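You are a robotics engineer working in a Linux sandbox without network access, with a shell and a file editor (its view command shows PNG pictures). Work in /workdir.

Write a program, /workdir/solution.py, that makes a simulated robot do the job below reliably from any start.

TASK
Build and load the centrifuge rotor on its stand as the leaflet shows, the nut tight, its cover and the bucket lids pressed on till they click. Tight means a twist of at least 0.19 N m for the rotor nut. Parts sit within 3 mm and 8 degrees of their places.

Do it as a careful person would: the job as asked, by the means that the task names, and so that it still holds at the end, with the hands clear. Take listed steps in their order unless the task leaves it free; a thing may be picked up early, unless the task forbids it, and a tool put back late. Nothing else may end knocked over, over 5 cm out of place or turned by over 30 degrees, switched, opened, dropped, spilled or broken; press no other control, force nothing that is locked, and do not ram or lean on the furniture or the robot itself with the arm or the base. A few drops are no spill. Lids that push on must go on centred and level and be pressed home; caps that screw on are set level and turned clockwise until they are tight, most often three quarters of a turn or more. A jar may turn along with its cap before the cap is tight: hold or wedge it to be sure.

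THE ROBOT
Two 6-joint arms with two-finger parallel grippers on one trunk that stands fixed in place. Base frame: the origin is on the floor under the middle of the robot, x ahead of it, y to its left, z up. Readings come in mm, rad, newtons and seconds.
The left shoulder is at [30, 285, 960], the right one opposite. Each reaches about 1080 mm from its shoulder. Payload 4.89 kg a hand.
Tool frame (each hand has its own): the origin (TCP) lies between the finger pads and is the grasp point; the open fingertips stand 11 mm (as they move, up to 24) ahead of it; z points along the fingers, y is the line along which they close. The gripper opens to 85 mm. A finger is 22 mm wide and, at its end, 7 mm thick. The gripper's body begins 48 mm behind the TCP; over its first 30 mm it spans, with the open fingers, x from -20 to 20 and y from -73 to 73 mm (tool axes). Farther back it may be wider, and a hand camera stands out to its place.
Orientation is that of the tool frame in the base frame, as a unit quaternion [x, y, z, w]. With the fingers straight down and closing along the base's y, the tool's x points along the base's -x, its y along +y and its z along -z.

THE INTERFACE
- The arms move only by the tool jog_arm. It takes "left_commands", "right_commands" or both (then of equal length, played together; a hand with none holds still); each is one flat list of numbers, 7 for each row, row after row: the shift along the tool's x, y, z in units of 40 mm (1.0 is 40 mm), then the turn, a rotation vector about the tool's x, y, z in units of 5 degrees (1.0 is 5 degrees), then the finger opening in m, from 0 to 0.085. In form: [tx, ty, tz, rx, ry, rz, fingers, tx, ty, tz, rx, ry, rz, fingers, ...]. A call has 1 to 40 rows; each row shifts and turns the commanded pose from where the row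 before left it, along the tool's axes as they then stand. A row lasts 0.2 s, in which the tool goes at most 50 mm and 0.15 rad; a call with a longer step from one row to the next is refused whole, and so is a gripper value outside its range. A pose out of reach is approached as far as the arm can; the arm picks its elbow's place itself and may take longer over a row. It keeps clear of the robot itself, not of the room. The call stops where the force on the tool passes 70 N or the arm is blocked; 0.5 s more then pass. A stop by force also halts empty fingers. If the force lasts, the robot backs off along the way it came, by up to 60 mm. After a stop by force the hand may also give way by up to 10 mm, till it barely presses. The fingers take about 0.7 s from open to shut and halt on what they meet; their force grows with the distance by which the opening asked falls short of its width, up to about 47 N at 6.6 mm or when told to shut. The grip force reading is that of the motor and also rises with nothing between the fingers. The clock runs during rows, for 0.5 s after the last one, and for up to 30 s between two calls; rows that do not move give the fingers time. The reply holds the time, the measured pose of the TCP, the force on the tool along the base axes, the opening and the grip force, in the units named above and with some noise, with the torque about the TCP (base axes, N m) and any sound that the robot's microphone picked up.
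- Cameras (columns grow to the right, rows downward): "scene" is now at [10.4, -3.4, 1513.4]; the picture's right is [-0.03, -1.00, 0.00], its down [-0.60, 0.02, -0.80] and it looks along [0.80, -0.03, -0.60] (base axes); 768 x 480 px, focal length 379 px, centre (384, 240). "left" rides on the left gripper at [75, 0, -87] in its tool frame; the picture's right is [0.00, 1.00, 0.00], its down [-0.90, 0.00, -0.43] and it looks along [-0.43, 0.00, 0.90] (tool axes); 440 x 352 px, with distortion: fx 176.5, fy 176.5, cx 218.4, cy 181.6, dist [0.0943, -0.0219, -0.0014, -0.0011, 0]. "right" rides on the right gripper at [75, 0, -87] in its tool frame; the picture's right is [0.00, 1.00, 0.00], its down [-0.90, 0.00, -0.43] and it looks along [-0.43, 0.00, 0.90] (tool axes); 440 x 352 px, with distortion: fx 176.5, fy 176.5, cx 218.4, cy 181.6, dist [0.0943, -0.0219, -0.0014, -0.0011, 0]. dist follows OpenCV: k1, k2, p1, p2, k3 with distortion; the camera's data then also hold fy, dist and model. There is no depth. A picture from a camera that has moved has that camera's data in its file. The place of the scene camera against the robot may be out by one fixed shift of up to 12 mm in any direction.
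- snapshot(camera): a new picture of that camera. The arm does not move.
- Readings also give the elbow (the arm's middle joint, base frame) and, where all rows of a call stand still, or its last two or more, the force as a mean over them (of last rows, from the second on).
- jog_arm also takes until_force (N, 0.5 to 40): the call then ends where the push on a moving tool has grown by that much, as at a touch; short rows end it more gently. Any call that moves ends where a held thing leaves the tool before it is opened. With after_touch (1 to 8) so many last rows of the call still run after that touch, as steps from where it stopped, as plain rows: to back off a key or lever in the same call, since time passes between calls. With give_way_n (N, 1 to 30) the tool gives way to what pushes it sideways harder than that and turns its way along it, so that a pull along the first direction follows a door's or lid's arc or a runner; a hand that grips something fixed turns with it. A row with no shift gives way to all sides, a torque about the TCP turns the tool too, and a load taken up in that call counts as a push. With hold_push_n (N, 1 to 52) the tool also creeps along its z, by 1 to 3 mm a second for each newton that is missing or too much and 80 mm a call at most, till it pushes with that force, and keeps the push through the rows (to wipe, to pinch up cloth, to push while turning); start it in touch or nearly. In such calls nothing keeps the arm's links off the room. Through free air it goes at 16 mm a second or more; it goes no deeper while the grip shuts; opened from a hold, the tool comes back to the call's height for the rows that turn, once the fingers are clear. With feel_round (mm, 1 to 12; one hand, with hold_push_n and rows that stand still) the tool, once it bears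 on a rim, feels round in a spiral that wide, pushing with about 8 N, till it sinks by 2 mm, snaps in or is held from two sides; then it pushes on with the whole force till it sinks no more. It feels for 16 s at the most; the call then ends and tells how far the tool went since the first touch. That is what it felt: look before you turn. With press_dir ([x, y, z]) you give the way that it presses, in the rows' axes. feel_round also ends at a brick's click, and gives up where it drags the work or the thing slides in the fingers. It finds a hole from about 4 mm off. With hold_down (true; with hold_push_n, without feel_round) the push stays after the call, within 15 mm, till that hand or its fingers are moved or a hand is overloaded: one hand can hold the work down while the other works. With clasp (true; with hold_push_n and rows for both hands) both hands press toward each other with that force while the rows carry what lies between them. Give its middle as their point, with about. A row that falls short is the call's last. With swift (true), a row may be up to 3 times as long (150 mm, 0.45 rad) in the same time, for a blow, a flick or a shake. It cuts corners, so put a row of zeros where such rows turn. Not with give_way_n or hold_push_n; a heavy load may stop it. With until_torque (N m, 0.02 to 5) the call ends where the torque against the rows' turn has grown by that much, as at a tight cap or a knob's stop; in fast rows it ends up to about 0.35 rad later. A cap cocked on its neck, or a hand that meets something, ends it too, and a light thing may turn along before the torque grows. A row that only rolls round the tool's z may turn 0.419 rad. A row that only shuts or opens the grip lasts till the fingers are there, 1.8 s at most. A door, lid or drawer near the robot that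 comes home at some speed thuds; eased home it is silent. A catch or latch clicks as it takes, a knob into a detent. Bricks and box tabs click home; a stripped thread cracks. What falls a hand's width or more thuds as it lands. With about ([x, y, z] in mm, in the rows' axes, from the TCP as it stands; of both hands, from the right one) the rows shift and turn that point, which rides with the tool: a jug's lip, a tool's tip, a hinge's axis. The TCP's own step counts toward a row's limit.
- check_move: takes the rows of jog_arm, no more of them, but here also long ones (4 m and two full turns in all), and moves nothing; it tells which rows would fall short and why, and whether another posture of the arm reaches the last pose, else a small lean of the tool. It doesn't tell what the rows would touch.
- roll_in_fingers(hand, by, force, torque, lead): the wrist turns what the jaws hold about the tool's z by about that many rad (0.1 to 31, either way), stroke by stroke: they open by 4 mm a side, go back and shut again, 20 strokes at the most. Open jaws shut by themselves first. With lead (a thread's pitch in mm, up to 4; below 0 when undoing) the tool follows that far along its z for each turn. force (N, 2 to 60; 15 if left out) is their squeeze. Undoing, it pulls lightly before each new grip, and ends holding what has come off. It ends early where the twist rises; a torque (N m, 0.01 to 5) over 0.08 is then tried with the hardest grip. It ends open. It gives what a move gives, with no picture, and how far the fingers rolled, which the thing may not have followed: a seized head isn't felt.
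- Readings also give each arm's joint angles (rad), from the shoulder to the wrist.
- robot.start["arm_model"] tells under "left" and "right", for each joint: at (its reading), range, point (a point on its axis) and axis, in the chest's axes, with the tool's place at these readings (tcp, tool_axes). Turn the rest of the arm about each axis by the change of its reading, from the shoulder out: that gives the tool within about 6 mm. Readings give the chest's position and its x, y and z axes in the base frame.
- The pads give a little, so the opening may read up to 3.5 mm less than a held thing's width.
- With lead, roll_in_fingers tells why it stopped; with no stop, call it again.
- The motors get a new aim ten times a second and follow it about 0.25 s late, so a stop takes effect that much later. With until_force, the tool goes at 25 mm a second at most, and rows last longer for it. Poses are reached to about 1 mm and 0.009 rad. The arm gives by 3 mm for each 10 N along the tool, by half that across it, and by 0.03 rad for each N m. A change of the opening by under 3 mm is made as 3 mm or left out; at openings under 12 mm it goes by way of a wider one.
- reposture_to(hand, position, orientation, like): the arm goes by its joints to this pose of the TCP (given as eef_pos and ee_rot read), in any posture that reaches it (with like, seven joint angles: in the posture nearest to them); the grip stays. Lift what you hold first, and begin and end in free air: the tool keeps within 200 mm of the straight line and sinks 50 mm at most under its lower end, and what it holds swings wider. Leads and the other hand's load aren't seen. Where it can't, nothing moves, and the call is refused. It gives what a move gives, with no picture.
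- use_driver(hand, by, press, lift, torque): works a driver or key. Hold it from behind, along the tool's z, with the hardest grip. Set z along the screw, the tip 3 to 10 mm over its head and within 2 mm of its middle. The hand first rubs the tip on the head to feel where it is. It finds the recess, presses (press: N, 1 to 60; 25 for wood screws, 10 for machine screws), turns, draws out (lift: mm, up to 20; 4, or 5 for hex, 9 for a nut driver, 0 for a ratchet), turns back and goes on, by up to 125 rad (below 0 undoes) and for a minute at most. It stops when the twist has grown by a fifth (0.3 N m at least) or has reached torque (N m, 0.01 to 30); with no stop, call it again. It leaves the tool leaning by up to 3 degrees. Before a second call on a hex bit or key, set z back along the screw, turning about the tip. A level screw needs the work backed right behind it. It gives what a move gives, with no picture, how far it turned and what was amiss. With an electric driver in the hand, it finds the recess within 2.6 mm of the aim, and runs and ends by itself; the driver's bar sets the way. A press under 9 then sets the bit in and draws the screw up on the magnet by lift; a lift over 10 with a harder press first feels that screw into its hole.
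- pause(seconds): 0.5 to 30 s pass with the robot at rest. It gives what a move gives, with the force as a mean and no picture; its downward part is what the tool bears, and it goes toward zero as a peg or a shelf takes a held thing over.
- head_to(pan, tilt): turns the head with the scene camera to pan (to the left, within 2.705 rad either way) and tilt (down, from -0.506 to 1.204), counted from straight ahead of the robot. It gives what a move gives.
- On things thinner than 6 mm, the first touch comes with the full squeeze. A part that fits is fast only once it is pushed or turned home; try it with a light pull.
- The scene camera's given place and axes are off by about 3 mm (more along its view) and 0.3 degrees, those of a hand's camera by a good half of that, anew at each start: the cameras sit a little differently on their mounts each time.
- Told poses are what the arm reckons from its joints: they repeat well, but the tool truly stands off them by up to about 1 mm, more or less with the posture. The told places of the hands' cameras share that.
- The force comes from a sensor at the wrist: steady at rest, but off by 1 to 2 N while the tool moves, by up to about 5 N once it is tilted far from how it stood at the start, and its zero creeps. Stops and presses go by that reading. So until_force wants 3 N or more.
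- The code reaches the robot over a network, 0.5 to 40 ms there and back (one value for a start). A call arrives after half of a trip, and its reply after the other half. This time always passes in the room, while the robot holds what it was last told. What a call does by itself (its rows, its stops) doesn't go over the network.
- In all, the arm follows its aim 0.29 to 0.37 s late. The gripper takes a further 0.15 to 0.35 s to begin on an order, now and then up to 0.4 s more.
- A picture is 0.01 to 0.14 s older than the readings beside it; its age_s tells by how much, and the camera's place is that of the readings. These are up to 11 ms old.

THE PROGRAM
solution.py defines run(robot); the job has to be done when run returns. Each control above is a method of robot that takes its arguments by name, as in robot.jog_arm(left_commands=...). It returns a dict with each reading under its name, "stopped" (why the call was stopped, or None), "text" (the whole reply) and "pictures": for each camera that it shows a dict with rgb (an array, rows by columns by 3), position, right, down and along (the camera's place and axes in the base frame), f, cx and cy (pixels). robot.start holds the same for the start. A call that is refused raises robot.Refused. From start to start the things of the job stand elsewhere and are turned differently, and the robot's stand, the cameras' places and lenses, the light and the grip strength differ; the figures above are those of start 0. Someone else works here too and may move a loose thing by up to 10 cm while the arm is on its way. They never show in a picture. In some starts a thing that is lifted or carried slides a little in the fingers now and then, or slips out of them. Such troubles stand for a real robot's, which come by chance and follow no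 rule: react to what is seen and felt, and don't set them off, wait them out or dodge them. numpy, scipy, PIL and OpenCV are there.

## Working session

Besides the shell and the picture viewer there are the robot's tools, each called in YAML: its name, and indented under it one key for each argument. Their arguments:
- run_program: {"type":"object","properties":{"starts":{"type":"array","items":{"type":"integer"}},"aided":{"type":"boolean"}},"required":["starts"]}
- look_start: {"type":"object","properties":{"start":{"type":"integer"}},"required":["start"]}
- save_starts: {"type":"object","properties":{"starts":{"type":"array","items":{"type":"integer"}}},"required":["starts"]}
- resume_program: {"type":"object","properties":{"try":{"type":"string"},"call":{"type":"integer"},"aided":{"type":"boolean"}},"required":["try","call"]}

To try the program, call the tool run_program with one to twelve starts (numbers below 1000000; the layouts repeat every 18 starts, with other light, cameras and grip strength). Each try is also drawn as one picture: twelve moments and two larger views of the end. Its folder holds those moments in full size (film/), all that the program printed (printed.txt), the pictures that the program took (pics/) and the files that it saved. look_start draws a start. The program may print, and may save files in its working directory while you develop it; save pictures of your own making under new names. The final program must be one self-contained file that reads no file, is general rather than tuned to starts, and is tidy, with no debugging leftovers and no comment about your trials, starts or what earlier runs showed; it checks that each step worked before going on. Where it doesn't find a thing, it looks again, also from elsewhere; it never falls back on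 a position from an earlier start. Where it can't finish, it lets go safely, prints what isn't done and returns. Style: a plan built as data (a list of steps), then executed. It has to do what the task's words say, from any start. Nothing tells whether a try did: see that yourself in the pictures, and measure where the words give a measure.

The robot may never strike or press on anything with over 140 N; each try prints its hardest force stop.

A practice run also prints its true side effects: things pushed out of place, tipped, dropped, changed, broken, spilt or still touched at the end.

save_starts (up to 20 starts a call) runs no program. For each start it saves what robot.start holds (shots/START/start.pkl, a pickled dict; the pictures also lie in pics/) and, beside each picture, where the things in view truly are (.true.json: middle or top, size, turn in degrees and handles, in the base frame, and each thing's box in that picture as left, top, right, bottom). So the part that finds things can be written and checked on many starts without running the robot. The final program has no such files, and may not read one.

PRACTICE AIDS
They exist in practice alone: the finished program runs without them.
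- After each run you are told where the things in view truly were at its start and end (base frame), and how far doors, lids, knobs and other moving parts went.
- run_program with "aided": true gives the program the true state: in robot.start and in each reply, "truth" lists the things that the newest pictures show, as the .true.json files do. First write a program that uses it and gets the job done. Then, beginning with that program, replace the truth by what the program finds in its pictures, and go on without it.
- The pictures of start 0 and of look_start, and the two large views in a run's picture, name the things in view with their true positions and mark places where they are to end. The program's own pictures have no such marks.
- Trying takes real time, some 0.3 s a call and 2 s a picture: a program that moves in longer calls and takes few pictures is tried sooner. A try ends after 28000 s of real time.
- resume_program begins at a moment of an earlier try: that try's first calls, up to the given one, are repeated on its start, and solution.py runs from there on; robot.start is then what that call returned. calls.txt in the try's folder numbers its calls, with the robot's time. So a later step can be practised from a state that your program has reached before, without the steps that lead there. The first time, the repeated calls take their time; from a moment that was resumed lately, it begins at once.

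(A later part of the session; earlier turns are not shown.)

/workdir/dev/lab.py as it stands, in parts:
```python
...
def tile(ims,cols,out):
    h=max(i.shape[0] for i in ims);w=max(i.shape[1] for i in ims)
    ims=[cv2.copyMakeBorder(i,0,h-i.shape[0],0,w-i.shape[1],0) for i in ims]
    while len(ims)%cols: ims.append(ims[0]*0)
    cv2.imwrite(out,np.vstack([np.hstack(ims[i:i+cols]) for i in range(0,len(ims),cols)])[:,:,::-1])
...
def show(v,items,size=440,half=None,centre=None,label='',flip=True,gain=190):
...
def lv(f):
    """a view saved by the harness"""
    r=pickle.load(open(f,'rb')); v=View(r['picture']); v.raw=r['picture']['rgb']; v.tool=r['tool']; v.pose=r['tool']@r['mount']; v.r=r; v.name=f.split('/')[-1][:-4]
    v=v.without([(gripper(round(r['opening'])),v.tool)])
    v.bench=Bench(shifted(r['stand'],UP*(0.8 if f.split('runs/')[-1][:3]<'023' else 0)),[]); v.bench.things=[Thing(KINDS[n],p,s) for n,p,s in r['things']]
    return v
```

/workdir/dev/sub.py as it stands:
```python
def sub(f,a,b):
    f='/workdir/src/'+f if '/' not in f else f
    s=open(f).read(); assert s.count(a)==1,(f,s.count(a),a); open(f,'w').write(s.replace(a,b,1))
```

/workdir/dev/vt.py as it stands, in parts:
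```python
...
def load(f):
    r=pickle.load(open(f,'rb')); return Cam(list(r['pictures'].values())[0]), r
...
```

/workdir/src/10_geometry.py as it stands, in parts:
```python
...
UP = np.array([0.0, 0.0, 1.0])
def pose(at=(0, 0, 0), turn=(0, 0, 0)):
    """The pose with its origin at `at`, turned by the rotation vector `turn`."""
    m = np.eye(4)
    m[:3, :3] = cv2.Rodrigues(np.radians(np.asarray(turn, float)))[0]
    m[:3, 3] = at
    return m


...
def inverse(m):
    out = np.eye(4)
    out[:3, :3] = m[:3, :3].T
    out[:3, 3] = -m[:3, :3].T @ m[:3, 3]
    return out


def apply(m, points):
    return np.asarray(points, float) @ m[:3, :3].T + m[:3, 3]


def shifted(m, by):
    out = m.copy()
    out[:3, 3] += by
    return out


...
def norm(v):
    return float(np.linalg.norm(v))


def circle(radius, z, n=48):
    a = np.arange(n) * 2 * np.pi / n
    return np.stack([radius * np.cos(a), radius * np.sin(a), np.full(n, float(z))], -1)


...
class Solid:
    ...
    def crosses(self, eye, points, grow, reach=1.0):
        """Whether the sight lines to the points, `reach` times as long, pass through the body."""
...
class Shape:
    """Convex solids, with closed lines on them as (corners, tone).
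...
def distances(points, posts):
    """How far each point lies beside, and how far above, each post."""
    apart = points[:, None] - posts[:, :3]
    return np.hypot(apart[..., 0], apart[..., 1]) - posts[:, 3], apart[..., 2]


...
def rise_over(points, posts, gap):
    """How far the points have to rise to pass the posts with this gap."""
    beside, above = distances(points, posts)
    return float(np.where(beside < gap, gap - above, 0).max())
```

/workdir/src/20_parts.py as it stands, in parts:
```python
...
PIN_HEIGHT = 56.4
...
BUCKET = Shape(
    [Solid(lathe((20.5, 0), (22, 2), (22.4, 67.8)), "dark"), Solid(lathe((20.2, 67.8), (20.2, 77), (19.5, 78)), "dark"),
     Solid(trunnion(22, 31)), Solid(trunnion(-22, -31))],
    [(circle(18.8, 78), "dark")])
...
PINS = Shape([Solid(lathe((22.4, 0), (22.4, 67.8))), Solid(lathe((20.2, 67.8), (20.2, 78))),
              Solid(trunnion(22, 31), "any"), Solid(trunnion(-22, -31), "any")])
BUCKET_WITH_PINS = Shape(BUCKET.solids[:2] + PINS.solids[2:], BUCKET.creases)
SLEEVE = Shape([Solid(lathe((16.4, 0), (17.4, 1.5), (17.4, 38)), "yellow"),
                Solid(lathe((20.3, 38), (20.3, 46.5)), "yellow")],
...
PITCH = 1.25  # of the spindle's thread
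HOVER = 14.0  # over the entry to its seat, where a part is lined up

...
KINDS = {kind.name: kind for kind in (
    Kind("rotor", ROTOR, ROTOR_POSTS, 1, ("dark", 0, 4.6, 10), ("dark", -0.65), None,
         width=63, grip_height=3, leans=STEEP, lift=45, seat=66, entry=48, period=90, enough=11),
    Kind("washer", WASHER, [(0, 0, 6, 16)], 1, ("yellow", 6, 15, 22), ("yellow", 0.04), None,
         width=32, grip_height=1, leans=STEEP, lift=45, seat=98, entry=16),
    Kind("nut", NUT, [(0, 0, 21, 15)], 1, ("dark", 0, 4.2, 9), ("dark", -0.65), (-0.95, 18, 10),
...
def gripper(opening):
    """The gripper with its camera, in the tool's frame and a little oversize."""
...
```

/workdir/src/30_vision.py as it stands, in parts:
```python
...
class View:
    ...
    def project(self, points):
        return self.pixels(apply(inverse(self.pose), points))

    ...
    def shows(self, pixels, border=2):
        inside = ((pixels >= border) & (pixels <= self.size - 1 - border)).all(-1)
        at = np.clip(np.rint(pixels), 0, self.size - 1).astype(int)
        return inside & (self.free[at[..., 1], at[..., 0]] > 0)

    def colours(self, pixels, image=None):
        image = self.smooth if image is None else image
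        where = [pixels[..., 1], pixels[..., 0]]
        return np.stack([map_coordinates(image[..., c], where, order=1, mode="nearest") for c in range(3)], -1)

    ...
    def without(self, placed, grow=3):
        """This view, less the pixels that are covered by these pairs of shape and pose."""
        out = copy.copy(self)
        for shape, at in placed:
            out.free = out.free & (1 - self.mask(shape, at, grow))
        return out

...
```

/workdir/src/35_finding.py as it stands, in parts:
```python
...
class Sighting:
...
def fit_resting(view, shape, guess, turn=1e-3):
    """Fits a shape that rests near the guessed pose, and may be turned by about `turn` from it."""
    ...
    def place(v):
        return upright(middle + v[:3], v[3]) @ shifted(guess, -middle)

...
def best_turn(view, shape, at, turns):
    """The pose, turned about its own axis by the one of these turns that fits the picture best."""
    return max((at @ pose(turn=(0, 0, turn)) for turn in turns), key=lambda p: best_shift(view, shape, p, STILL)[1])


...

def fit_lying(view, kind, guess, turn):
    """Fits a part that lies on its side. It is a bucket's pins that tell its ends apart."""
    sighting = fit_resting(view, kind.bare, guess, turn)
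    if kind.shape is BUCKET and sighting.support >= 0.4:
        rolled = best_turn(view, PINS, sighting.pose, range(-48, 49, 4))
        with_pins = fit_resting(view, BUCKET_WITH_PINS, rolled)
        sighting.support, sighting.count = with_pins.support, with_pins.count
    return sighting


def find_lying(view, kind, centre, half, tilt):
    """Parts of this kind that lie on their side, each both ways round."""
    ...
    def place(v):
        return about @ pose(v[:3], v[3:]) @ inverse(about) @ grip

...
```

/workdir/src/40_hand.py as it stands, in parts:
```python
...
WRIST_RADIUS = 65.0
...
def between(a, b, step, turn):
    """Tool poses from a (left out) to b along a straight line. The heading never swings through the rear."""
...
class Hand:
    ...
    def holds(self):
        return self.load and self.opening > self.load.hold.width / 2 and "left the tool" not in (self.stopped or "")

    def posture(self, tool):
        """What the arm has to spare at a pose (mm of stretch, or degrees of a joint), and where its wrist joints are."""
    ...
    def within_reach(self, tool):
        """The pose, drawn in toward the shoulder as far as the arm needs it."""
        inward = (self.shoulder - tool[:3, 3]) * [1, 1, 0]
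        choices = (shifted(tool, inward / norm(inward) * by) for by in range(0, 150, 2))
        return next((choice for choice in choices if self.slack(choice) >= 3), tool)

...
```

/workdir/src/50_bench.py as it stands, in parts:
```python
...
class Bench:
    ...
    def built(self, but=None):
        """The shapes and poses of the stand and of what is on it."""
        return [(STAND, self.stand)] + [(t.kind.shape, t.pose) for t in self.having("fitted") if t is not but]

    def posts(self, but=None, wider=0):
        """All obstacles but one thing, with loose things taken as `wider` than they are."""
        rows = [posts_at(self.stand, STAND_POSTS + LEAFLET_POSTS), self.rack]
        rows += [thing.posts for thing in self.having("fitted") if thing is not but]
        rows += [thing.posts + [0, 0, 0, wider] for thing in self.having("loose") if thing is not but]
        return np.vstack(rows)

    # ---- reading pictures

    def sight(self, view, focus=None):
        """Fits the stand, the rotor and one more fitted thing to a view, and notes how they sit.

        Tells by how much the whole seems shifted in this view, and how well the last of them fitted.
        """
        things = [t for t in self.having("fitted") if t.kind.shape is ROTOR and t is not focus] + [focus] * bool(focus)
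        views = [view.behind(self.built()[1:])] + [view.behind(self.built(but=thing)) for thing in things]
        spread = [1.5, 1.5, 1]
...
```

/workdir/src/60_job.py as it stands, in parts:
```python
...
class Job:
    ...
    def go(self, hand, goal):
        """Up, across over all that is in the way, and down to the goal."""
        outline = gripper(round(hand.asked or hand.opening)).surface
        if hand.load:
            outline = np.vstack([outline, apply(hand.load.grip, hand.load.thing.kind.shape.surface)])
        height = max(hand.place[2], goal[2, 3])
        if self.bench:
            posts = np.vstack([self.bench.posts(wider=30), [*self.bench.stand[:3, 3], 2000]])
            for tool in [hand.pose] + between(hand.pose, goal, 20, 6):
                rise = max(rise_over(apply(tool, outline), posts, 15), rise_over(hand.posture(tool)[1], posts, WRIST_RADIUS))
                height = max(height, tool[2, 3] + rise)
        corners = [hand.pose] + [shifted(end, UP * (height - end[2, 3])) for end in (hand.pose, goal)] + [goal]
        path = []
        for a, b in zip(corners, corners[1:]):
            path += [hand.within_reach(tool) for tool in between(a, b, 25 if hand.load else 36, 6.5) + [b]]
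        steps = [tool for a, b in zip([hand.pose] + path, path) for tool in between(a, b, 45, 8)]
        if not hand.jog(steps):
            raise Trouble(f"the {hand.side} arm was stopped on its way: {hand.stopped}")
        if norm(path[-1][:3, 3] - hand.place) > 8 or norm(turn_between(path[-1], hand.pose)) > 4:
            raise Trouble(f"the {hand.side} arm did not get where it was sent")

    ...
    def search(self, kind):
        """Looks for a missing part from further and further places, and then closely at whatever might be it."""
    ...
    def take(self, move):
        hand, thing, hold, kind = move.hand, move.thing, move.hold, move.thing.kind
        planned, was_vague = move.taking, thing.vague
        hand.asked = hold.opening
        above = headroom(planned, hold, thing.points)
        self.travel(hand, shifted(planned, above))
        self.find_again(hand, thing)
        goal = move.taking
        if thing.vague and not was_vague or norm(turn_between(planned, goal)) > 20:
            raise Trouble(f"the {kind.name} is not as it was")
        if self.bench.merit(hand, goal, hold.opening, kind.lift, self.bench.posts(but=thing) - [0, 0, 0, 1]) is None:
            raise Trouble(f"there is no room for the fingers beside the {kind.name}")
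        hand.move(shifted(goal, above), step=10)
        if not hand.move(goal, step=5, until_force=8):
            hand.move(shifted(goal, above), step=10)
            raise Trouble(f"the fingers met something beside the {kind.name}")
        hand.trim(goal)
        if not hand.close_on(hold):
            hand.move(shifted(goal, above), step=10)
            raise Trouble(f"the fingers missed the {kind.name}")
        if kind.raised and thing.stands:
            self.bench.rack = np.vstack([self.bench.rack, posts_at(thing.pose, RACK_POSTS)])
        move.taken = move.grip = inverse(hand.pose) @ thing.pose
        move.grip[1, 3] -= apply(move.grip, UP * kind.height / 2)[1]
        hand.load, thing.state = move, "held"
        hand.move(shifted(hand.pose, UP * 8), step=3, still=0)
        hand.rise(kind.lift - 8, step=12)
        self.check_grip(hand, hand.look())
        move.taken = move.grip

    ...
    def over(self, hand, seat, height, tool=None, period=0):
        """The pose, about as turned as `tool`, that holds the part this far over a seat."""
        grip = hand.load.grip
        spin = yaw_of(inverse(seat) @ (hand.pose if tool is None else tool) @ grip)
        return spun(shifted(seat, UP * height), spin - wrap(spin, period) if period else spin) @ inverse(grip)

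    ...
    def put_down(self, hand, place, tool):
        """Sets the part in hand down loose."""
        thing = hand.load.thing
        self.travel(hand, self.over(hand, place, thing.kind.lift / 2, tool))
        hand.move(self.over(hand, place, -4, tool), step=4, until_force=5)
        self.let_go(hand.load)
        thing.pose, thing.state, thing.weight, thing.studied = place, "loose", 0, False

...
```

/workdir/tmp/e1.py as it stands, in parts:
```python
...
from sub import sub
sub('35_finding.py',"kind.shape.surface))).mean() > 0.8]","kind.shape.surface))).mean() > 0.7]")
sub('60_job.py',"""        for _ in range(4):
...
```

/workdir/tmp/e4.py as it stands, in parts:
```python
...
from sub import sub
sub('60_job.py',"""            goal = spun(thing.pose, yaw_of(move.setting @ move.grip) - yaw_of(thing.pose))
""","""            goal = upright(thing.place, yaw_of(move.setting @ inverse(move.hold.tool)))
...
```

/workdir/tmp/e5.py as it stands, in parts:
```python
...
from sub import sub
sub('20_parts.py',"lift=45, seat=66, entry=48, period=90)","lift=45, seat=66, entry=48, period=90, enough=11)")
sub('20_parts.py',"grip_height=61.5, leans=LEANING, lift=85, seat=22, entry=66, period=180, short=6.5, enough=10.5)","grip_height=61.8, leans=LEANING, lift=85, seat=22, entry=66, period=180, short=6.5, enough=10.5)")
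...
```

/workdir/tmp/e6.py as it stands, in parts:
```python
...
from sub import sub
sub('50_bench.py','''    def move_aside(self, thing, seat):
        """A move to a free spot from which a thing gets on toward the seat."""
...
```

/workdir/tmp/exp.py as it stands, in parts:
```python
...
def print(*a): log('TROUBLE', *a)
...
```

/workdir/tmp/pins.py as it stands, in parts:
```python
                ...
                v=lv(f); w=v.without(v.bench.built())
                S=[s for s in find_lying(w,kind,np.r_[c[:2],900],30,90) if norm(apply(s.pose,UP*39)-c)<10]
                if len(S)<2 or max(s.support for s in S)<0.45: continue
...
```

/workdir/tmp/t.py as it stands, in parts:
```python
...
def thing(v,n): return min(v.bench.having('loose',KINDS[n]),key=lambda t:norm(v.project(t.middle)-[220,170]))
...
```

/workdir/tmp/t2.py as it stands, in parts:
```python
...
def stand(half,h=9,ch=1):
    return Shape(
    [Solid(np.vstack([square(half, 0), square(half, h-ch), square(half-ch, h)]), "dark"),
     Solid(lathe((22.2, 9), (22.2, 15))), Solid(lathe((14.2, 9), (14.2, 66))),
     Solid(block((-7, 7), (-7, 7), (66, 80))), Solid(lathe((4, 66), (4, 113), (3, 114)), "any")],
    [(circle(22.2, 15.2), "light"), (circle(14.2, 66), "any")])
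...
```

```bash
cd /workdir; sed -i 's/900\],30,90)/900],100,90)/' tmp/pins.py; timeout 560 python3 tmp/pins.py > tmp/pins.txt; sort -k1,1 -k3,3 -s tmp/pins.txt | tr -s ' '
```

```text
024_start2 0120 [ 866. -144.] dir 175 new 0.96 0.81 w 5.0 4.2 old 0.98 0.84 
024_start2 0124 [ 866. -144.] dir 174 new 0.88 0.66 w 6.6 3.9 old 0.93 0.71 
024_start2 0126 [ 866. -144.] dir 175 new 0.81 0.65 w 6.8 3.5 old 0.85 0.72 
024_start2 0138 [ 858. -478.] dir 179 new 0.85 0.71 w 6.6 4.4 old 0.91 0.72 
024_start2 0140 [ 858. -478.] dir 179 new 0.86 0.58 w 6.5 2.3 old 0.84 0.66 
024_start2 0172 [ 896. -264.] dir -112 new 0.76 0.68 w 5.5 4.2 old 0.86 0.72 
024_start2 0174 [ 896. -264.] dir -112 new 0.83 0.68 w 6.3 4.2 old 0.90 0.73 
024_start2 0235 [ 857. -437.] dir -89 new 0.87 0.73 w 6.7 4.8 old 0.90 0.74 
024_start2 0237 [ 857. -437.] dir -88 new 0.96 0.81 w 7.6 4.8 old 0.99 0.84 
024_start2 0190 [647. 49.] dir -134 new 0.91 0.86 w 7.2 6.3 old 0.94 0.86 
024_start2 0192 [647. 49.] dir -133 new 0.78 0.57 w 5.4 2.0 old 0.75 0.56 
024_start8 0185 [ 935. -358.] dir -89 new 0.77 0.63 w 5.3 3.6 old 0.81 0.68 
024_start8 0205 [ 935. -358.] dir -89 new 0.75 0.66 w 5.1 4.0 old 0.78 0.69 
024_start8 0225 [ 935. -358.] dir -89 new 0.75 0.61 w 5.1 3.4 old 0.78 0.68 
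026_start8 0179 [ 938. -304.] dir -50 new 0.75 0.66 w 4.9 4.0 old 0.78 0.71 
026_start8 0181 [ 938. -304.] dir -50 new 0.82 0.61 w 5.2 3.4 old 0.80 0.67 
026_start8 0196 [ 646. -187.] dir 39 new 0.77 0.65 w 5.4 4.0 old 0.82 0.71 
026_start8 0199 [ 646. -187.] dir 38 new 0.83 0.64 w 5.3 3.7 old 0.84 0.63 
026_start8 0212 [644. 190.] dir 45 new 0.81 0.64 w 5.9 3.8 old 0.81 0.71 
026_start8 0214 [644. 190.] dir 45 new 0.96 0.80 w 7.7 4.9 old 0.99 0.88 
026_start8 0222 [711. 245.] dir 46 new 0.87 0.77 w 5.5 4.4 old 0.88 0.79 
026_start8 0224 [711. 245.] dir 46 new 0.88 0.69 w 6.8 4.4 old 0.90 0.79 
026_start8 0226 [711. 245.] dir 46 new 0.95 0.76 w 7.6 4.5 old 0.98 0.85 
027_start0 0142 [1030. -86.] dir -16 new 0.68 0.52 w 3.7 2.5 old 0.71 0.59 
027_start0 0158 [1030. -86.] dir -14 new 0.76 0.65 w 4.3 3.7 old 0.76 0.65 
027_start0 0162 [1030. -86.] dir -5 new 0.58 0.52 w 2.4 2.2 old 0.56 0.53 <<<
027_start0 0288 [952. -95.] dir -64 new 0.72 0.62 w 4.3 3.6 old 0.74 0.64 
027_start0 0179 [958. -92.] dir -62 new 0.57 0.40 w 2.6 0.5 old 0.56 0.41 
027_start0 0208 [958. -92.] dir 120 new 0.57 0.52 w 2.9 2.1 old 0.61 0.55 
027_start0 0210 [958. -92.] dir -61 new 0.66 0.52 w 3.9 2.1 old 0.65 0.54 
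027_start10 0172 [ 975. -172.] dir -65 new 0.75 0.60 w 4.4 3.2 old 0.78 0.66 
027_start10 0174 [ 975. -172.] dir -65 new 0.72 0.62 w 3.8 3.3 old 0.75 0.64 
027_start10 0204 [ 975. -172.] dir -65 new 0.78 0.64 w 5.3 3.7 old 0.78 0.71 
027_start10 0216 [ 984. -172.] dir -66 new 0.78 0.64 w 4.7 3.6 old 0.79 0.63 
027_start10 0218 [ 984. -172.] dir -66 new 0.76 0.64 w 5.1 3.6 old 0.76 0.68 
027_start10 0220 [ 984. -172.] dir -66 new 0.95 0.83 w 6.8 5.1 old 0.99 0.83 
027_start10 0288 [ 816. -146.] dir -106 new 0.70 0.60 w 3.8 2.9 old 0.70 0.57 
027_start10 0290 [ 816. -146.] dir -106 new 0.77 0.61 w 4.2 2.8 old 0.77 0.70 
027_start10 0317 [ 758. -150.] dir -86 new 0.55 0.42 w 2.6 1.1 old 0.53 0.45 
027_start10 0317 [ 841. -160.] dir -103 new 0.67 0.52 w 3.7 2.1 old 0.70 0.51 
027_start10 0319 [ 758. -150.] dir -85 new 0.79 0.73 w 6.6 5.5 old 0.86 0.75 
027_start10 0319 [ 841. -160.] dir -103 new 0.99 0.78 w 7.7 5.2 old 0.99 0.81 
027_start10 0321 [ 758. -150.] dir -86 new 0.82 0.83 w 6.0 5.8 old 0.90 0.86 
027_start10 0321 [ 841. -160.] dir -103 new 0.97 0.82 w 7.8 5.8 old 0.98 0.82 
027_start10 0337 [ 856. -371.] dir 179 new 0.91 0.83 w 7.4 6.0 old 0.99 0.87 
027_start10 0339 [ 856. -371.] dir 179 new 0.87 0.68 w 6.7 3.5 old 0.92 0.77 
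027_start10 0189 [644. 88.] dir -134 new 0.91 0.72 w 7.2 4.5 old 0.97 0.71 
027_start10 0191 [644. 88.] dir -134 new 0.79 0.70 w 5.9 3.4 old 0.85 0.75 
027_start10 0606 [645. -14.] dir 57 new 0.80 0.43 w 6.4 1.0 old 0.85 0.49 
027_start10 0235 [646. -18.] dir -135 new 0.97 0.72 w 7.7 4.5 old 0.97 0.70 
027_start10 0237 [646. -18.] dir -135 new 0.80 0.70 w 5.5 3.6 old 0.82 0.72 
027_start10 0631 [653. -19.] dir 43 new 0.77 0.48 w 5.2 1.6 old 0.79 0.55 
027_start10 0633 [653. -19.] dir -133 new 0.62 0.60 w 2.6 2.6 old 0.64 0.58 
027_start10 0638 [653. -19.] dir -132 new 0.61 0.56 w 2.4 2.2 old 0.63 0.60 <<<
027_start10 0392 [666. -23.] dir 46 new 0.78 0.62 w 5.0 3.0 old 0.81 0.63 
027_start10 0394 [666. -23.] dir 46 new 0.75 0.52 w 5.3 2.6 old 0.78 0.57 
027_start10 0397 [666. -23.] dir 45 new 0.77 0.54 w 5.4 2.3 old 0.72 0.56 
027_start10 0123 [892. -69.] dir -89 new 0.51 0.42 w 2.0 0.7 old 0.57 0.47 
027_start10 0158 [892. -69.] dir -92 new 0.47 0.39 w 1.3 0.5 old 0.52 0.41 
027_start10 0160 [892. -69.] dir -89 new 0.78 0.69 w 6.0 3.7 old 0.87 0.72 
027_start10 0172 [897. -70.] dir -87 new 0.65 0.60 w 3.3 2.4 old 0.66 0.69 
027_start10 0174 [897. -70.] dir -87 new 0.76 0.63 w 4.9 3.2 old 0.80 0.73 
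027_start10 0176 [897. -70.] dir -87 new 0.89 0.68 w 7.5 3.4 old 0.94 0.69 
027_start11 0136 [ 969. -103.] dir -95 new 0.59 0.58 w 2.6 2.4 old 0.59 0.62 <<<
027_start11 0138 [ 969. -103.] dir -95 new 0.62 0.56 w 3.6 2.7 old 0.59 0.58 
027_start11 0140 [ 969. -103.] dir -95 new 0.61 0.58 w 3.3 2.9 old 0.64 0.60 
027_start11 0156 [ 821. -127.] dir 179 new 0.95 0.82 w 7.7 5.9 old 0.99 0.85 
027_start11 0158 [ 821. -127.] dir 179 new 0.90 0.53 w 7.2 1.8 old 0.92 0.58 
027_start11 0281 [ 916. -126.] dir -49 new 0.58 0.51 w 2.7 2.1 old 0.60 0.54 
027_start11 0291 [ 916. -126.] dir -48 new 0.68 0.43 w 3.8 1.0 old 0.67 0.44 
027_start11 0293 [ 916. -126.] dir -49 new 0.77 0.66 w 5.3 3.9 old 0.77 0.73 
027_start11 0386 [ 724. -214.] dir 166 new 0.97 0.83 w 7.8 5.9 old 0.99 0.84 
027_start11 0388 [ 724. -214.] dir 167 new 0.95 0.80 w 8.0 5.1 old 0.99 0.83 
027_start11 0400 [ 647. -366.] dir -179 new 0.94 0.73 w 7.3 4.8 old 0.95 0.78 
027_start11 0402 [ 647. -366.] dir -179 new 0.86 0.70 w 6.6 3.5 old 0.91 0.75 
027_start11 0308 [643. 191.] dir 45 new 0.81 0.65 w 5.8 3.8 old 0.82 0.70 
027_start11 0310 [643. 191.] dir 44 new 0.92 0.81 w 7.3 4.8 old 0.98 0.86 
027_start11 0229 [716. 367.] dir 179 new 0.80 0.62 w 5.6 3.4 old 0.82 0.69 
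027_start11 0231 [716. 367.] dir 179 new 0.88 0.71 w 6.8 3.6 old 0.87 0.75 
027_start11 0211 [956. 161.] dir 59 new 0.49 0.48 w 1.5 1.4 old 0.46 0.47 <<<
027_start11 0215 [956. 161.] dir -134 new 0.76 0.60 w 5.2 3.1 old 0.77 0.67 
027_start11 0217 [956. 161.] dir -134 new 0.90 0.73 w 7.1 4.3 old 0.91 0.81 
027_start13 0165 [ 909. -167.] dir 99 new 0.69 0.66 w 3.9 3.1 old 0.72 0.66 
027_start13 0177 [ 909. -167.] dir -80 new 0.56 0.51 w 2.1 1.9 old 0.57 0.56 <<<
027_start13 0183 [ 909. -167.] dir -79 new 0.74 0.61 w 3.1 2.6 old 0.74 0.68 <<<
027_start13 0334 [ 847. -248.] dir -79 new 0.91 0.74 w 5.4 3.9 old 0.97 0.84 
027_start13 0336 [ 847. -248.] dir -79 new 0.72 0.42 w 4.4 1.0 old 0.71 0.42 
027_start13 0340 [ 847. -248.] dir -78 new 0.79 0.77 w 6.5 6.2 old 0.87 0.76 
027_start13 0352 [ 856. -125.] dir -179 new 0.91 0.83 w 7.2 6.0 old 0.99 0.84 
027_start13 0354 [ 856. -125.] dir -179 new 0.76 0.69 w 5.4 3.4 old 0.85 0.75 
027_start13 0268 [647. 13.] dir -134 new 0.92 0.73 w 7.5 4.8 old 0.95 0.81 
027_start13 0270 [647. 13.] dir -134 new 0.79 0.71 w 5.7 3.3 old 0.87 0.76 
027_start13 0419 [649. 125.] dir 128 new 0.73 0.47 w 5.0 1.7 old 0.75 0.50 
027_start13 0424 [649. 125.] dir 128 new 0.95 0.84 w 4.6 4.3 old 0.92 0.82 
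027_start13 0426 [649. 125.] dir 127 new 0.71 0.64 w 4.9 3.6 old 0.82 0.71 
027_start5 0356 [644. 84.] dir 45 new 0.82 0.74 w 6.0 4.9 old 0.82 0.75 
027_start5 0358 [644. 84.] dir 45 new 0.90 0.82 w 6.9 4.9 old 0.94 0.84 
027_start5 0262 [831. -50.] dir -177 new 0.94 0.89 w 5.2 3.3 old 0.94 0.89 
027_start5 0264 [831. -50.] dir 10 new 0.65 0.41 w 2.3 0.6 old 0.70 0.45 
027_start5 0286 [831. -50.] dir -177 new 0.89 0.90 w 4.8 3.5 old 0.93 0.89 
027_start5 0401 [831. -66.] dir -169 new 0.92 0.77 w 5.6 3.4 old 0.91 0.76 
027_start5 0415 [831. -66.] dir -169 new 0.92 0.84 w 6.1 4.6 old 0.95 0.85 
027_start5 0417 [831. -66.] dir -170 new 0.94 0.85 w 6.2 4.9 old 0.97 0.87 
027_start5 0328 [922. -56.] dir 36 new 0.94 0.53 w 5.7 2.1 old 0.94 0.55 
027_start5 0336 [922. -56.] dir 36 new 0.99 0.74 w 6.2 4.3 old 1.00 0.79 
027_start5 0339 [922. -56.] dir 37 new 0.74 0.62 w 4.3 3.1 old 0.73 0.64 
027_start5 0312 [974. 68.] dir 59 new 0.76 0.58 w 3.1 2.2 old 0.77 0.60 
027_start5 0342 [974. 68.] dir 61 new 0.76 0.55 w 2.6 1.7 old 0.76 0.58 
027_start5 0404 [974. 68.] dir 58 new 0.62 0.59 w 3.0 2.8 old 0.61 0.64 <<<
027_start9 0155 [645. 189.] dir 45 new 0.89 0.73 w 6.8 4.8 old 0.93 0.80 
027_start9 0157 [645. 189.] dir 45 new 0.89 0.77 w 6.7 4.5 old 0.92 0.81 
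027_start9 0250 [914. 248.] dir 82 new 0.70 0.67 w 4.0 3.6 old 0.73 0.70 
027_start9 0269 [914. 248.] dir 82 new 0.73 0.60 w 2.6 2.0 old 0.75 0.61 
027_start9 0274 [914. 248.] dir 81 new 0.57 0.41 w 2.8 0.8 old 0.58 0.44 
027_start9 0138 [941. -81.] dir 58 new 0.98 0.74 w 6.0 4.4 old 0.98 0.74 
027_start9 0140 [941. -81.] dir -121 new 0.73 0.74 w 4.8 4.8 old 0.75 0.75 
027_start9 0142 [941. -81.] dir 57 new 0.83 0.71 w 5.4 4.8 old 0.87 0.71 
027_start9 0316 [941. 70.] dir 143 new 0.82 0.77 w 3.6 2.5 old 0.82 0.75 
027_start9 0318 [941. 70.] dir 143 new 0.64 0.64 w 3.4 2.7 old 0.77 0.67 
027_start9 0357 [941. 70.] dir -41 new 0.68 0.75 w 2.5 2.4 old 0.81 0.73 
```

```bash
cd /workdir; cat > tmp/pins2.py <<'E'
import sys; sys.path.insert(0,'dev')
from lab import *
kind=KINDS['bucket']; ims=[]
for d,c,p in (('027_start0',208,(958,-92)),('027_start0',252,(958,-92)),('027_start9',140,(941,-81)),('027_start13',165,(909,-167)),('027_start11',140,(969,-103))):
    v=lv('runs/%s/v%04d.pkl'%(d,c)); w=v.without(v.bench.built())
    S=[s for s in find_lying(w,kind,np.r_[p,900.],100,90) if norm(apply(s.pose,UP*39)[:2]-p)<10]
    for s in S[:2]:
        r=best_turn(w,PINS,s.pose,range(-48,49,4))
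        ims.append(show(w,[(BUCKET_WITH_PINS,r)],size=280,label='%d %.2f %d'%(c,s.support,math.degrees(math.atan2(*s.pose[1::-1,2])))))
tile(ims,4,'tmp/a.png')
E
python3 tmp/pins2.py
```

```text
(no output)
```

View /workdir/tmp/a.png

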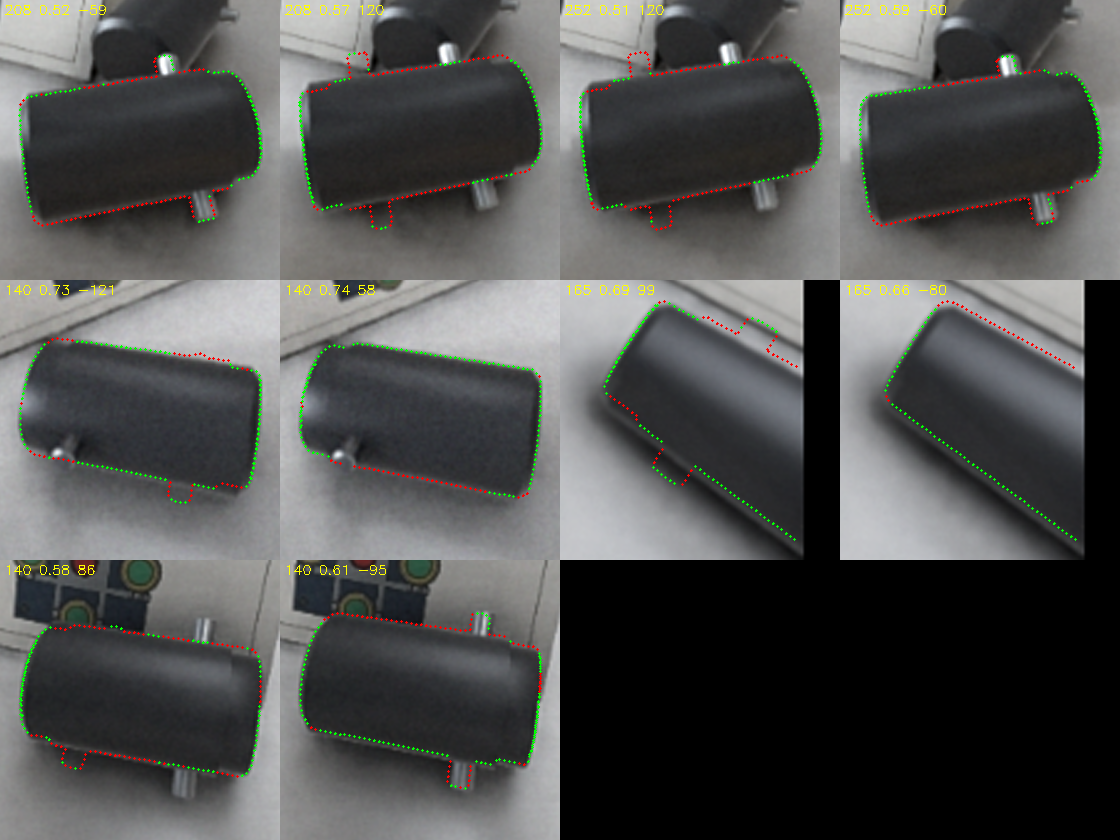

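```bash
cd /workdir; cat > tmp/pins3.py <<'E'
import sys; sys.path.insert(0,'dev')
from lab import *
import collections
kind=KINDS['bucket']
def shine(view,at,r=27.5,d=7):
    rolls=np.radians(np.arange(-48,49,3))
    tips=np.stack([np.sin(rolls),np.cos(rolls),0*rolls],-1)*r
    pts=np.array([[side*tips+UP*(PIN_HEIGHT+dz) for dz in (0,-d,d)] for side in (-1,1)])
    px=view.project(apply(at,pts)); lev=view.colours(px).mean(-1)
    eye=apply(inverse(at),view.eye)
    hidden=np.array([BUCKET.solids[0].crosses(eye,p,0) for p in pts[:,0]])
    ok=view.shows(px).all(1)&~hidden
    a=(lev[:,0]-lev[:,1:].max(1)).clip(0); b=(lev[:,1:].min(1)-lev[:,0]).clip(0)
    return (a*ok).sum(0).max(),((a+b)*ok).sum(0).max()
import os
if not os.path.exists('tmp/pins.pkl'):
    out=[]
    for l in open('tmp/pins.txt'):
        d,c=l.split()[:2]; p=np.array([float(x) for x in re.search(r'\[(.*?)\]',l).group(1).split()])
        v=lv('runs/%s/v%s.pkl'%(d,c)); w=v.without(v.bench.built())
        S=[s for s in find_lying(w,kind,np.r_[p,900.],100,90) if norm(apply(s.pose,UP*39)[:2]-p)<10][:2]
        out.append((d,c,p,[(s.pose,fit_resting(w,BUCKET,s.pose).support) for s in S]))
    pickle.dump(out,open('tmp/pins.pkl','wb'))
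n=collections.Counter(); M=[]
for d,c,p,S in pickle.load(open('tmp/pins.pkl','rb')):
    v=lv('runs/%s/v%s.pkl'%(d,c)); w=v.without(v.bench.built())
    S=sorted(S,key=lambda s:-s[1]); sh=[shine(w,s[0]) for s in S]
    M.append((sh[0],sh[1]))
    if sh[0][1]-sh[1][1]<0.05 or S[0][1]-S[1][1]<0.04: print(d,c,p,'dir %d'%math.degrees(math.atan2(*S[0][0][1::-1,2])),'sup %.2f %.2f'%(S[0][1],S[1][1]),np.round(sh,2).tolist())
M=np.array(M); print(np.percentile(M[:,0],[10,50,90],axis=0).T,np.percentile(M[:,1],[10,50,90],axis=0).T)
E
timeout 570 python3 tmp/pins3.py
```

```text
Traceback (most recent call last):
  File "/workdir/tmp/pins3.py", line 26, in <module>
    v=lv('runs/%s/v%s.pkl'%(d,c)); w=v.without(v.bench.built())
  File "/workdir/dev/lab.py", line 82, in lv
    r=pickle.load(open(f,'rb')); v=View(r['picture']); v.raw=r['picture']['rgb']; v.tool=r['tool']; v.pose=r['tool']@r['mount']; v.r=r; v.name=f.split('/')[-1][:-4]
                  ~~~~^^^^^^^^
FileNotFoundError: [Errno 2] No such file or directory: 'runs/runs/013_start0/v0115.pkl/v[[  -0.39    0.92    0.    846.71]\n [  -0.92   -0.39    0.   -428.34]\n [   0.      0.      1.    899.43]\n [   0.      0.      0.      1.  ]].pkl'
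```

```bash
cd /workdir; sed -i 's#tmp/pins.pkl#tmp/pinsB.pkl#g' tmp/pins3.py; timeout 575 python3 tmp/pins3.py
```

```text
024_start2 0120 [ 866. -144.] dir 175 sup 0.98 0.84 [[0.0, 0.0], [0.009999999776482582, 0.009999999776482582]]
027_start0 0142 [1030.  -86.] dir -16 sup 0.71 0.59 [[0.009999999776482582, 0.05999999865889549], [0.019999999552965164, 0.14000000059604645]]
027_start0 0162 [1030.  -86.] dir -5 sup 0.56 0.53 [[0.05000000074505806, 0.05000000074505806], [0.009999999776482582, 0.05999999865889549]]
027_start0 0208 [958. -92.] dir 120 sup 0.61 0.55 [[0.14000000059604645, 0.15000000596046448], [1.2599999904632568, 1.2599999904632568]]
027_start10 0172 [897. -70.] dir 93 sup 0.69 0.66 [[0.0, 0.009999999776482582], [0.2800000011920929, 0.2800000011920929]]
027_start10 0290 [ 816. -146.] dir -106 sup 0.77 0.70 [[0.0, 0.0], [0.009999999776482582, 0.019999999552965164]]
027_start10 0321 [ 758. -150.] dir -86 sup 0.90 0.86 [[0.33000001311302185, 0.33000001311302185], [0.009999999776482582, 0.009999999776482582]]
027_start10 0638 [653. -19.] dir -132 sup 0.63 0.60 [[0.009999999776482582, 0.2199999988079071], [0.14000000059604645, 0.14000000059604645]]
027_start11 0136 [ 969. -103.] dir 83 sup 0.62 0.59 [[0.009999999776482582, 0.009999999776482582], [0.27000001072883606, 0.27000001072883606]]
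027_start11 0138 [ 969. -103.] dir -95 sup 0.59 0.58 [[0.46000000834465027, 0.46000000834465027], [0.0, 0.0]]
027_start11 0211 [956. 161.] dir -120 sup 0.47 0.46 [[0.019999999552965164, 0.10999999940395355], [0.0, 0.05000000074505806]]
027_start13 0165 [ 909. -167.] dir 99 sup 0.72 0.66 [[0.019999999552965164, 0.019999999552965164], [0.0, 0.0]]
027_start13 0177 [ 909. -167.] dir -80 sup 0.57 0.56 [[0.0, 0.2800000011920929], [0.0, 0.009999999776482582]]
027_start13 0183 [ 909. -167.] dir -79 sup 0.74 0.68 [[0.0, 0.0], [0.009999999776482582, 0.009999999776482582]]
027_start13 0424 [649. 125.] dir 128 sup 0.92 0.82 [[0.0, 0.0], [0.009999999776482582, 0.009999999776482582]]
027_start5 0262 [831. -50.] dir -177 sup 0.94 0.89 [[0.009999999776482582, 0.009999999776482582], [0.009999999776482582, 0.009999999776482582]]
027_start5 0264 [831. -50.] dir 10 sup 0.70 0.45 [[0.009999999776482582, 0.07999999821186066], [0.03999999910593033, 0.03999999910593033]]
027_start5 0286 [831. -50.] dir -177 sup 0.93 0.89 [[0.0, 0.0], [0.0, 0.009999999776482582]]
027_start5 0312 [974.  68.] dir 59 sup 0.77 0.60 [[0.019999999552965164, 0.019999999552965164], [0.05000000074505806, 0.05000000074505806]]
027_start5 0342 [974.  68.] dir 61 sup 0.76 0.58 [[0.05999999865889549, 0.05999999865889549], [0.029999999329447746, 0.07999999821186066]]
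027_start5 0401 [831. -66.] dir -169 sup 0.91 0.76 [[0.05000000074505806, 0.05000000074505806], [0.0, 0.009999999776482582]]
027_start5 0404 [974.  68.] dir -121 sup 0.64 0.61 [[0.12999999523162842, 0.15000000596046448], [0.5, 0.5]]
027_start5 0415 [831. -66.] dir -169 sup 0.95 0.85 [[0.009999999776482582, 0.009999999776482582], [0.009999999776482582, 0.019999999552965164]]
027_start9 0140 [941. -81.] dir -121 sup 0.75 0.75 [[0.009999999776482582, 0.019999999552965164], [0.14000000059604645, 0.14000000059604645]]
027_start9 0250 [914. 248.] dir 82 sup 0.73 0.70 [[0.029999999329447746, 0.029999999329447746], [0.009999999776482582, 0.12999999523162842]]
027_start9 0269 [914. 248.] dir 82 sup 0.75 0.61 [[0.03999999910593033, 0.03999999910593033], [0.029999999329447746, 0.029999999329447746]]
027_start9 0316 [941.  70.] dir 143 sup 0.82 0.75 [[0.0, 0.029999999329447746], [0.07000000029802322, 0.07999999821186066]]
[[0.   0.16 0.58]
 [0.03 0.31 0.63]] [[0.   0.01 0.05]
 [0.   0.02 0.1 ]]
```

```bash
cd /workdir; python3 - <<'E'
import sys; sys.path.insert(0,'dev')
from sub import sub
sub('20_parts.py','''
BUCKET_WITH_PINS = Shape(BUCKET.solids[:2] + PINS.solids[2:], BUCKET.creases)''','')
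sub('35_finding.py','''def fit_lying(view, kind, guess, turn):
    """Fits a part that lies on its side. It is a bucket's pins that tell its ends apart."""
    sighting = fit_resting(view, kind.bare, guess, turn)
    if kind.shape is BUCKET and sighting.support >= 0.4:
        rolled = best_turn(view, PINS, sighting.pose, range(-48, 49, 4))
        with_pins = fit_resting(view, BUCKET_WITH_PINS, rolled)
        sighting.support, sighting.count = with_pins.support, with_pins.count
    return sighting
''','''def pin_shine(view, at, height):
    """How brightly something like a pair of pins stands out on a lying bucket, this far from its foot."""
    points = np.array([circle(27.5, height + off, 120) for off in (0, -7, 7)])
    pixels = view.project(apply(at, points))
    level = view.colours(pixels).mean(-1)
    clear = view.shows(pixels).all(0) & (np.abs(points[0, :, 0]) < 20.5)
    clear &= ~BUCKET.solids[0].crosses(apply(inverse(at), view.eye), points[0], 0)
    return float(((level[0] - level[1:].max(0)).clip(0) * clear).reshape(2, -1).sum(0).max())


def fit_lying(view, kind, guess, turn):
    """Fits a part that lies on its side. A bucket fits the worse for pins that show at its wrong end."""
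    sighting = fit_resting(view, kind.bare, guess, turn)
    if kind.shape is BUCKET:
        right, wrong = (pin_shine(view, sighting.pose, height) for height in (PIN_HEIGHT, kind.height - PIN_HEIGHT))
        sighting.support -= np.clip(2 * (wrong - right - 0.03), 0, 0.3)
    return sighting
''')

# ---- low carry
sub('10_geometry.py','''    """How far the points have to rise to pass the posts with this gap."""
    beside, above = distances(points, posts)
    return float(np.where(beside < gap, gap - above, 0).max())''','''    """How far the points have to rise, or may sink, to pass over the posts with this gap."""
    beside, above = distances(points, posts)
    return float(np.where(beside < gap, gap - above, -math.inf).max())''')
sub('60_job.py','''        """Up, across over all that is in the way, and down to the goal."""
        outline = gripper(round(hand.asked or hand.opening)).surface
        if hand.load:
            outline = np.vstack([outline, apply(hand.load.grip, hand.load.thing.kind.shape.surface)])
        height = max(hand.place[2], goal[2, 3])
        if self.bench:
            posts = np.vstack([self.bench.posts(wider=30), [*self.bench.stand[:3, 3], 2000]])
            for tool in [hand.pose] + between(hand.pose, goal, 20, 6):
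                rise = max(rise_over(apply(tool, outline), posts, 15), rise_over(hand.posture(tool)[1], posts, WRIST_RADIUS))
                height = max(height, tool[2, 3] + rise)
        corners = [hand.pose] + [shifted(end, UP * (height - end[2, 3])) for end in (hand.pose, goal)] + [goal]
        path = []
        for a, b in zip(corners, corners[1:]):
            path += [hand.within_reach(tool) for tool in between(a, b, 25 if hand.load else 36, 6.5) + [b]]
        steps''','''        """Up, across over all that is in the way, and down to the goal. A part is carried no higher than need be."""
        step, ramp = (22, 20) if hand.load else (34, 0)
        line = [hand.pose] + between(hand.pose, goal, step, 6)
        needs = np.array([tool[2, 3] + (self.bench.rise_for(hand, tool) if self.bench else 0) for tool in line])
        needs[[0, -1]] = np.maximum(needs[[0, -1]], [hand.place[2], goal[2, 3]])
        heights = [(needs - ramp * np.abs(np.arange(len(line)) - k)).max() for k in range(len(line))]
        line = [shifted(tool, UP * (height - tool[2, 3])) for tool, height in zip(line, heights)]
        path = between(hand.pose, line[0], step, 6) + line + line[-1:] + between(line[-1], goal, step, 6)
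        path = [hand.within_reach(tool) for tool in path]
        steps''')
sub('50_bench.py','''    # ---- reading pictures
''','''    def rise_for(self, hand, tool):
        """How far a hand at this pose has to rise, or may sink, to pass over all things with what it holds."""
        outline = gripper(round(hand.asked or hand.opening)).surface
        if hand.load:
            outline = np.vstack([outline, apply(hand.load.grip, hand.load.thing.kind.shape.surface)])
        posts = np.vstack([self.posts(wider=0 if hand.load else 30), [*self.stand[:3, 3], 2000]])
        return max(rise_over(apply(tool, outline), posts, CARRY_GAP), rise_over(hand.posture(tool)[1], posts, WRIST_RADIUS))

    # ---- reading pictures
''')
sub('20_parts.py','''HOVER = 14.0''','''CARRY_GAP = 15.0  # between a hand, with what it holds, and all that it passes
HOVER = 14.0''')
sub('60_job.py',"hand.rise(kind.lift - 8, step=12)","hand.rise(CARRY_GAP, step=8)")
sub('60_job.py',"self.over(hand, place, thing.kind.lift / 2, tool)","self.over(hand, place, CARRY_GAP, tool)")
E
python3 - <<'E'
import sys; sys.path.insert(0,'/workdir/dev')
from lab import *
import os; os.chdir('/workdir')
kind=KINDS['bucket']
for d,c,p,S in pickle.load(open('tmp/pinsB.pkl','rb')):
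    v=lv('runs/%s/v%s.pkl'%(d,c)); w=v.without(v.bench.built())
    S=sorted(S,key=lambda s:-s[1]); N=[fit_lying(w,kind,s[0],1) for s in S]
    if N[0].weight-N[1].weight<0.4: print(d,c,'dir %d'%math.degrees(math.atan2(*S[0][0][1::-1,2])),'%.1f %.1f'%(N[0].weight,N[1].weight))
E
```

```text
027_start0 0208 dir 120 -0.5 2.8
027_start10 0172 dir 93 0.2 3.4
027_start10 0633 dir -133 1.2 2.4
027_start10 0638 dir -132 2.5 2.2
027_start11 0136 dir 83 -0.3 2.5
027_start11 0211 dir -120 1.3 1.2
027_start13 0177 dir -80 2.3 2.4
027_start13 0183 dir -79 3.1 3.2
027_start13 0424 dir 128 4.4 4.2
027_start5 0404 dir -121 -0.1 2.8
027_start9 0140 dir -121 4.1 4.9
027_start9 0250 dir 82 4.3 4.0
```

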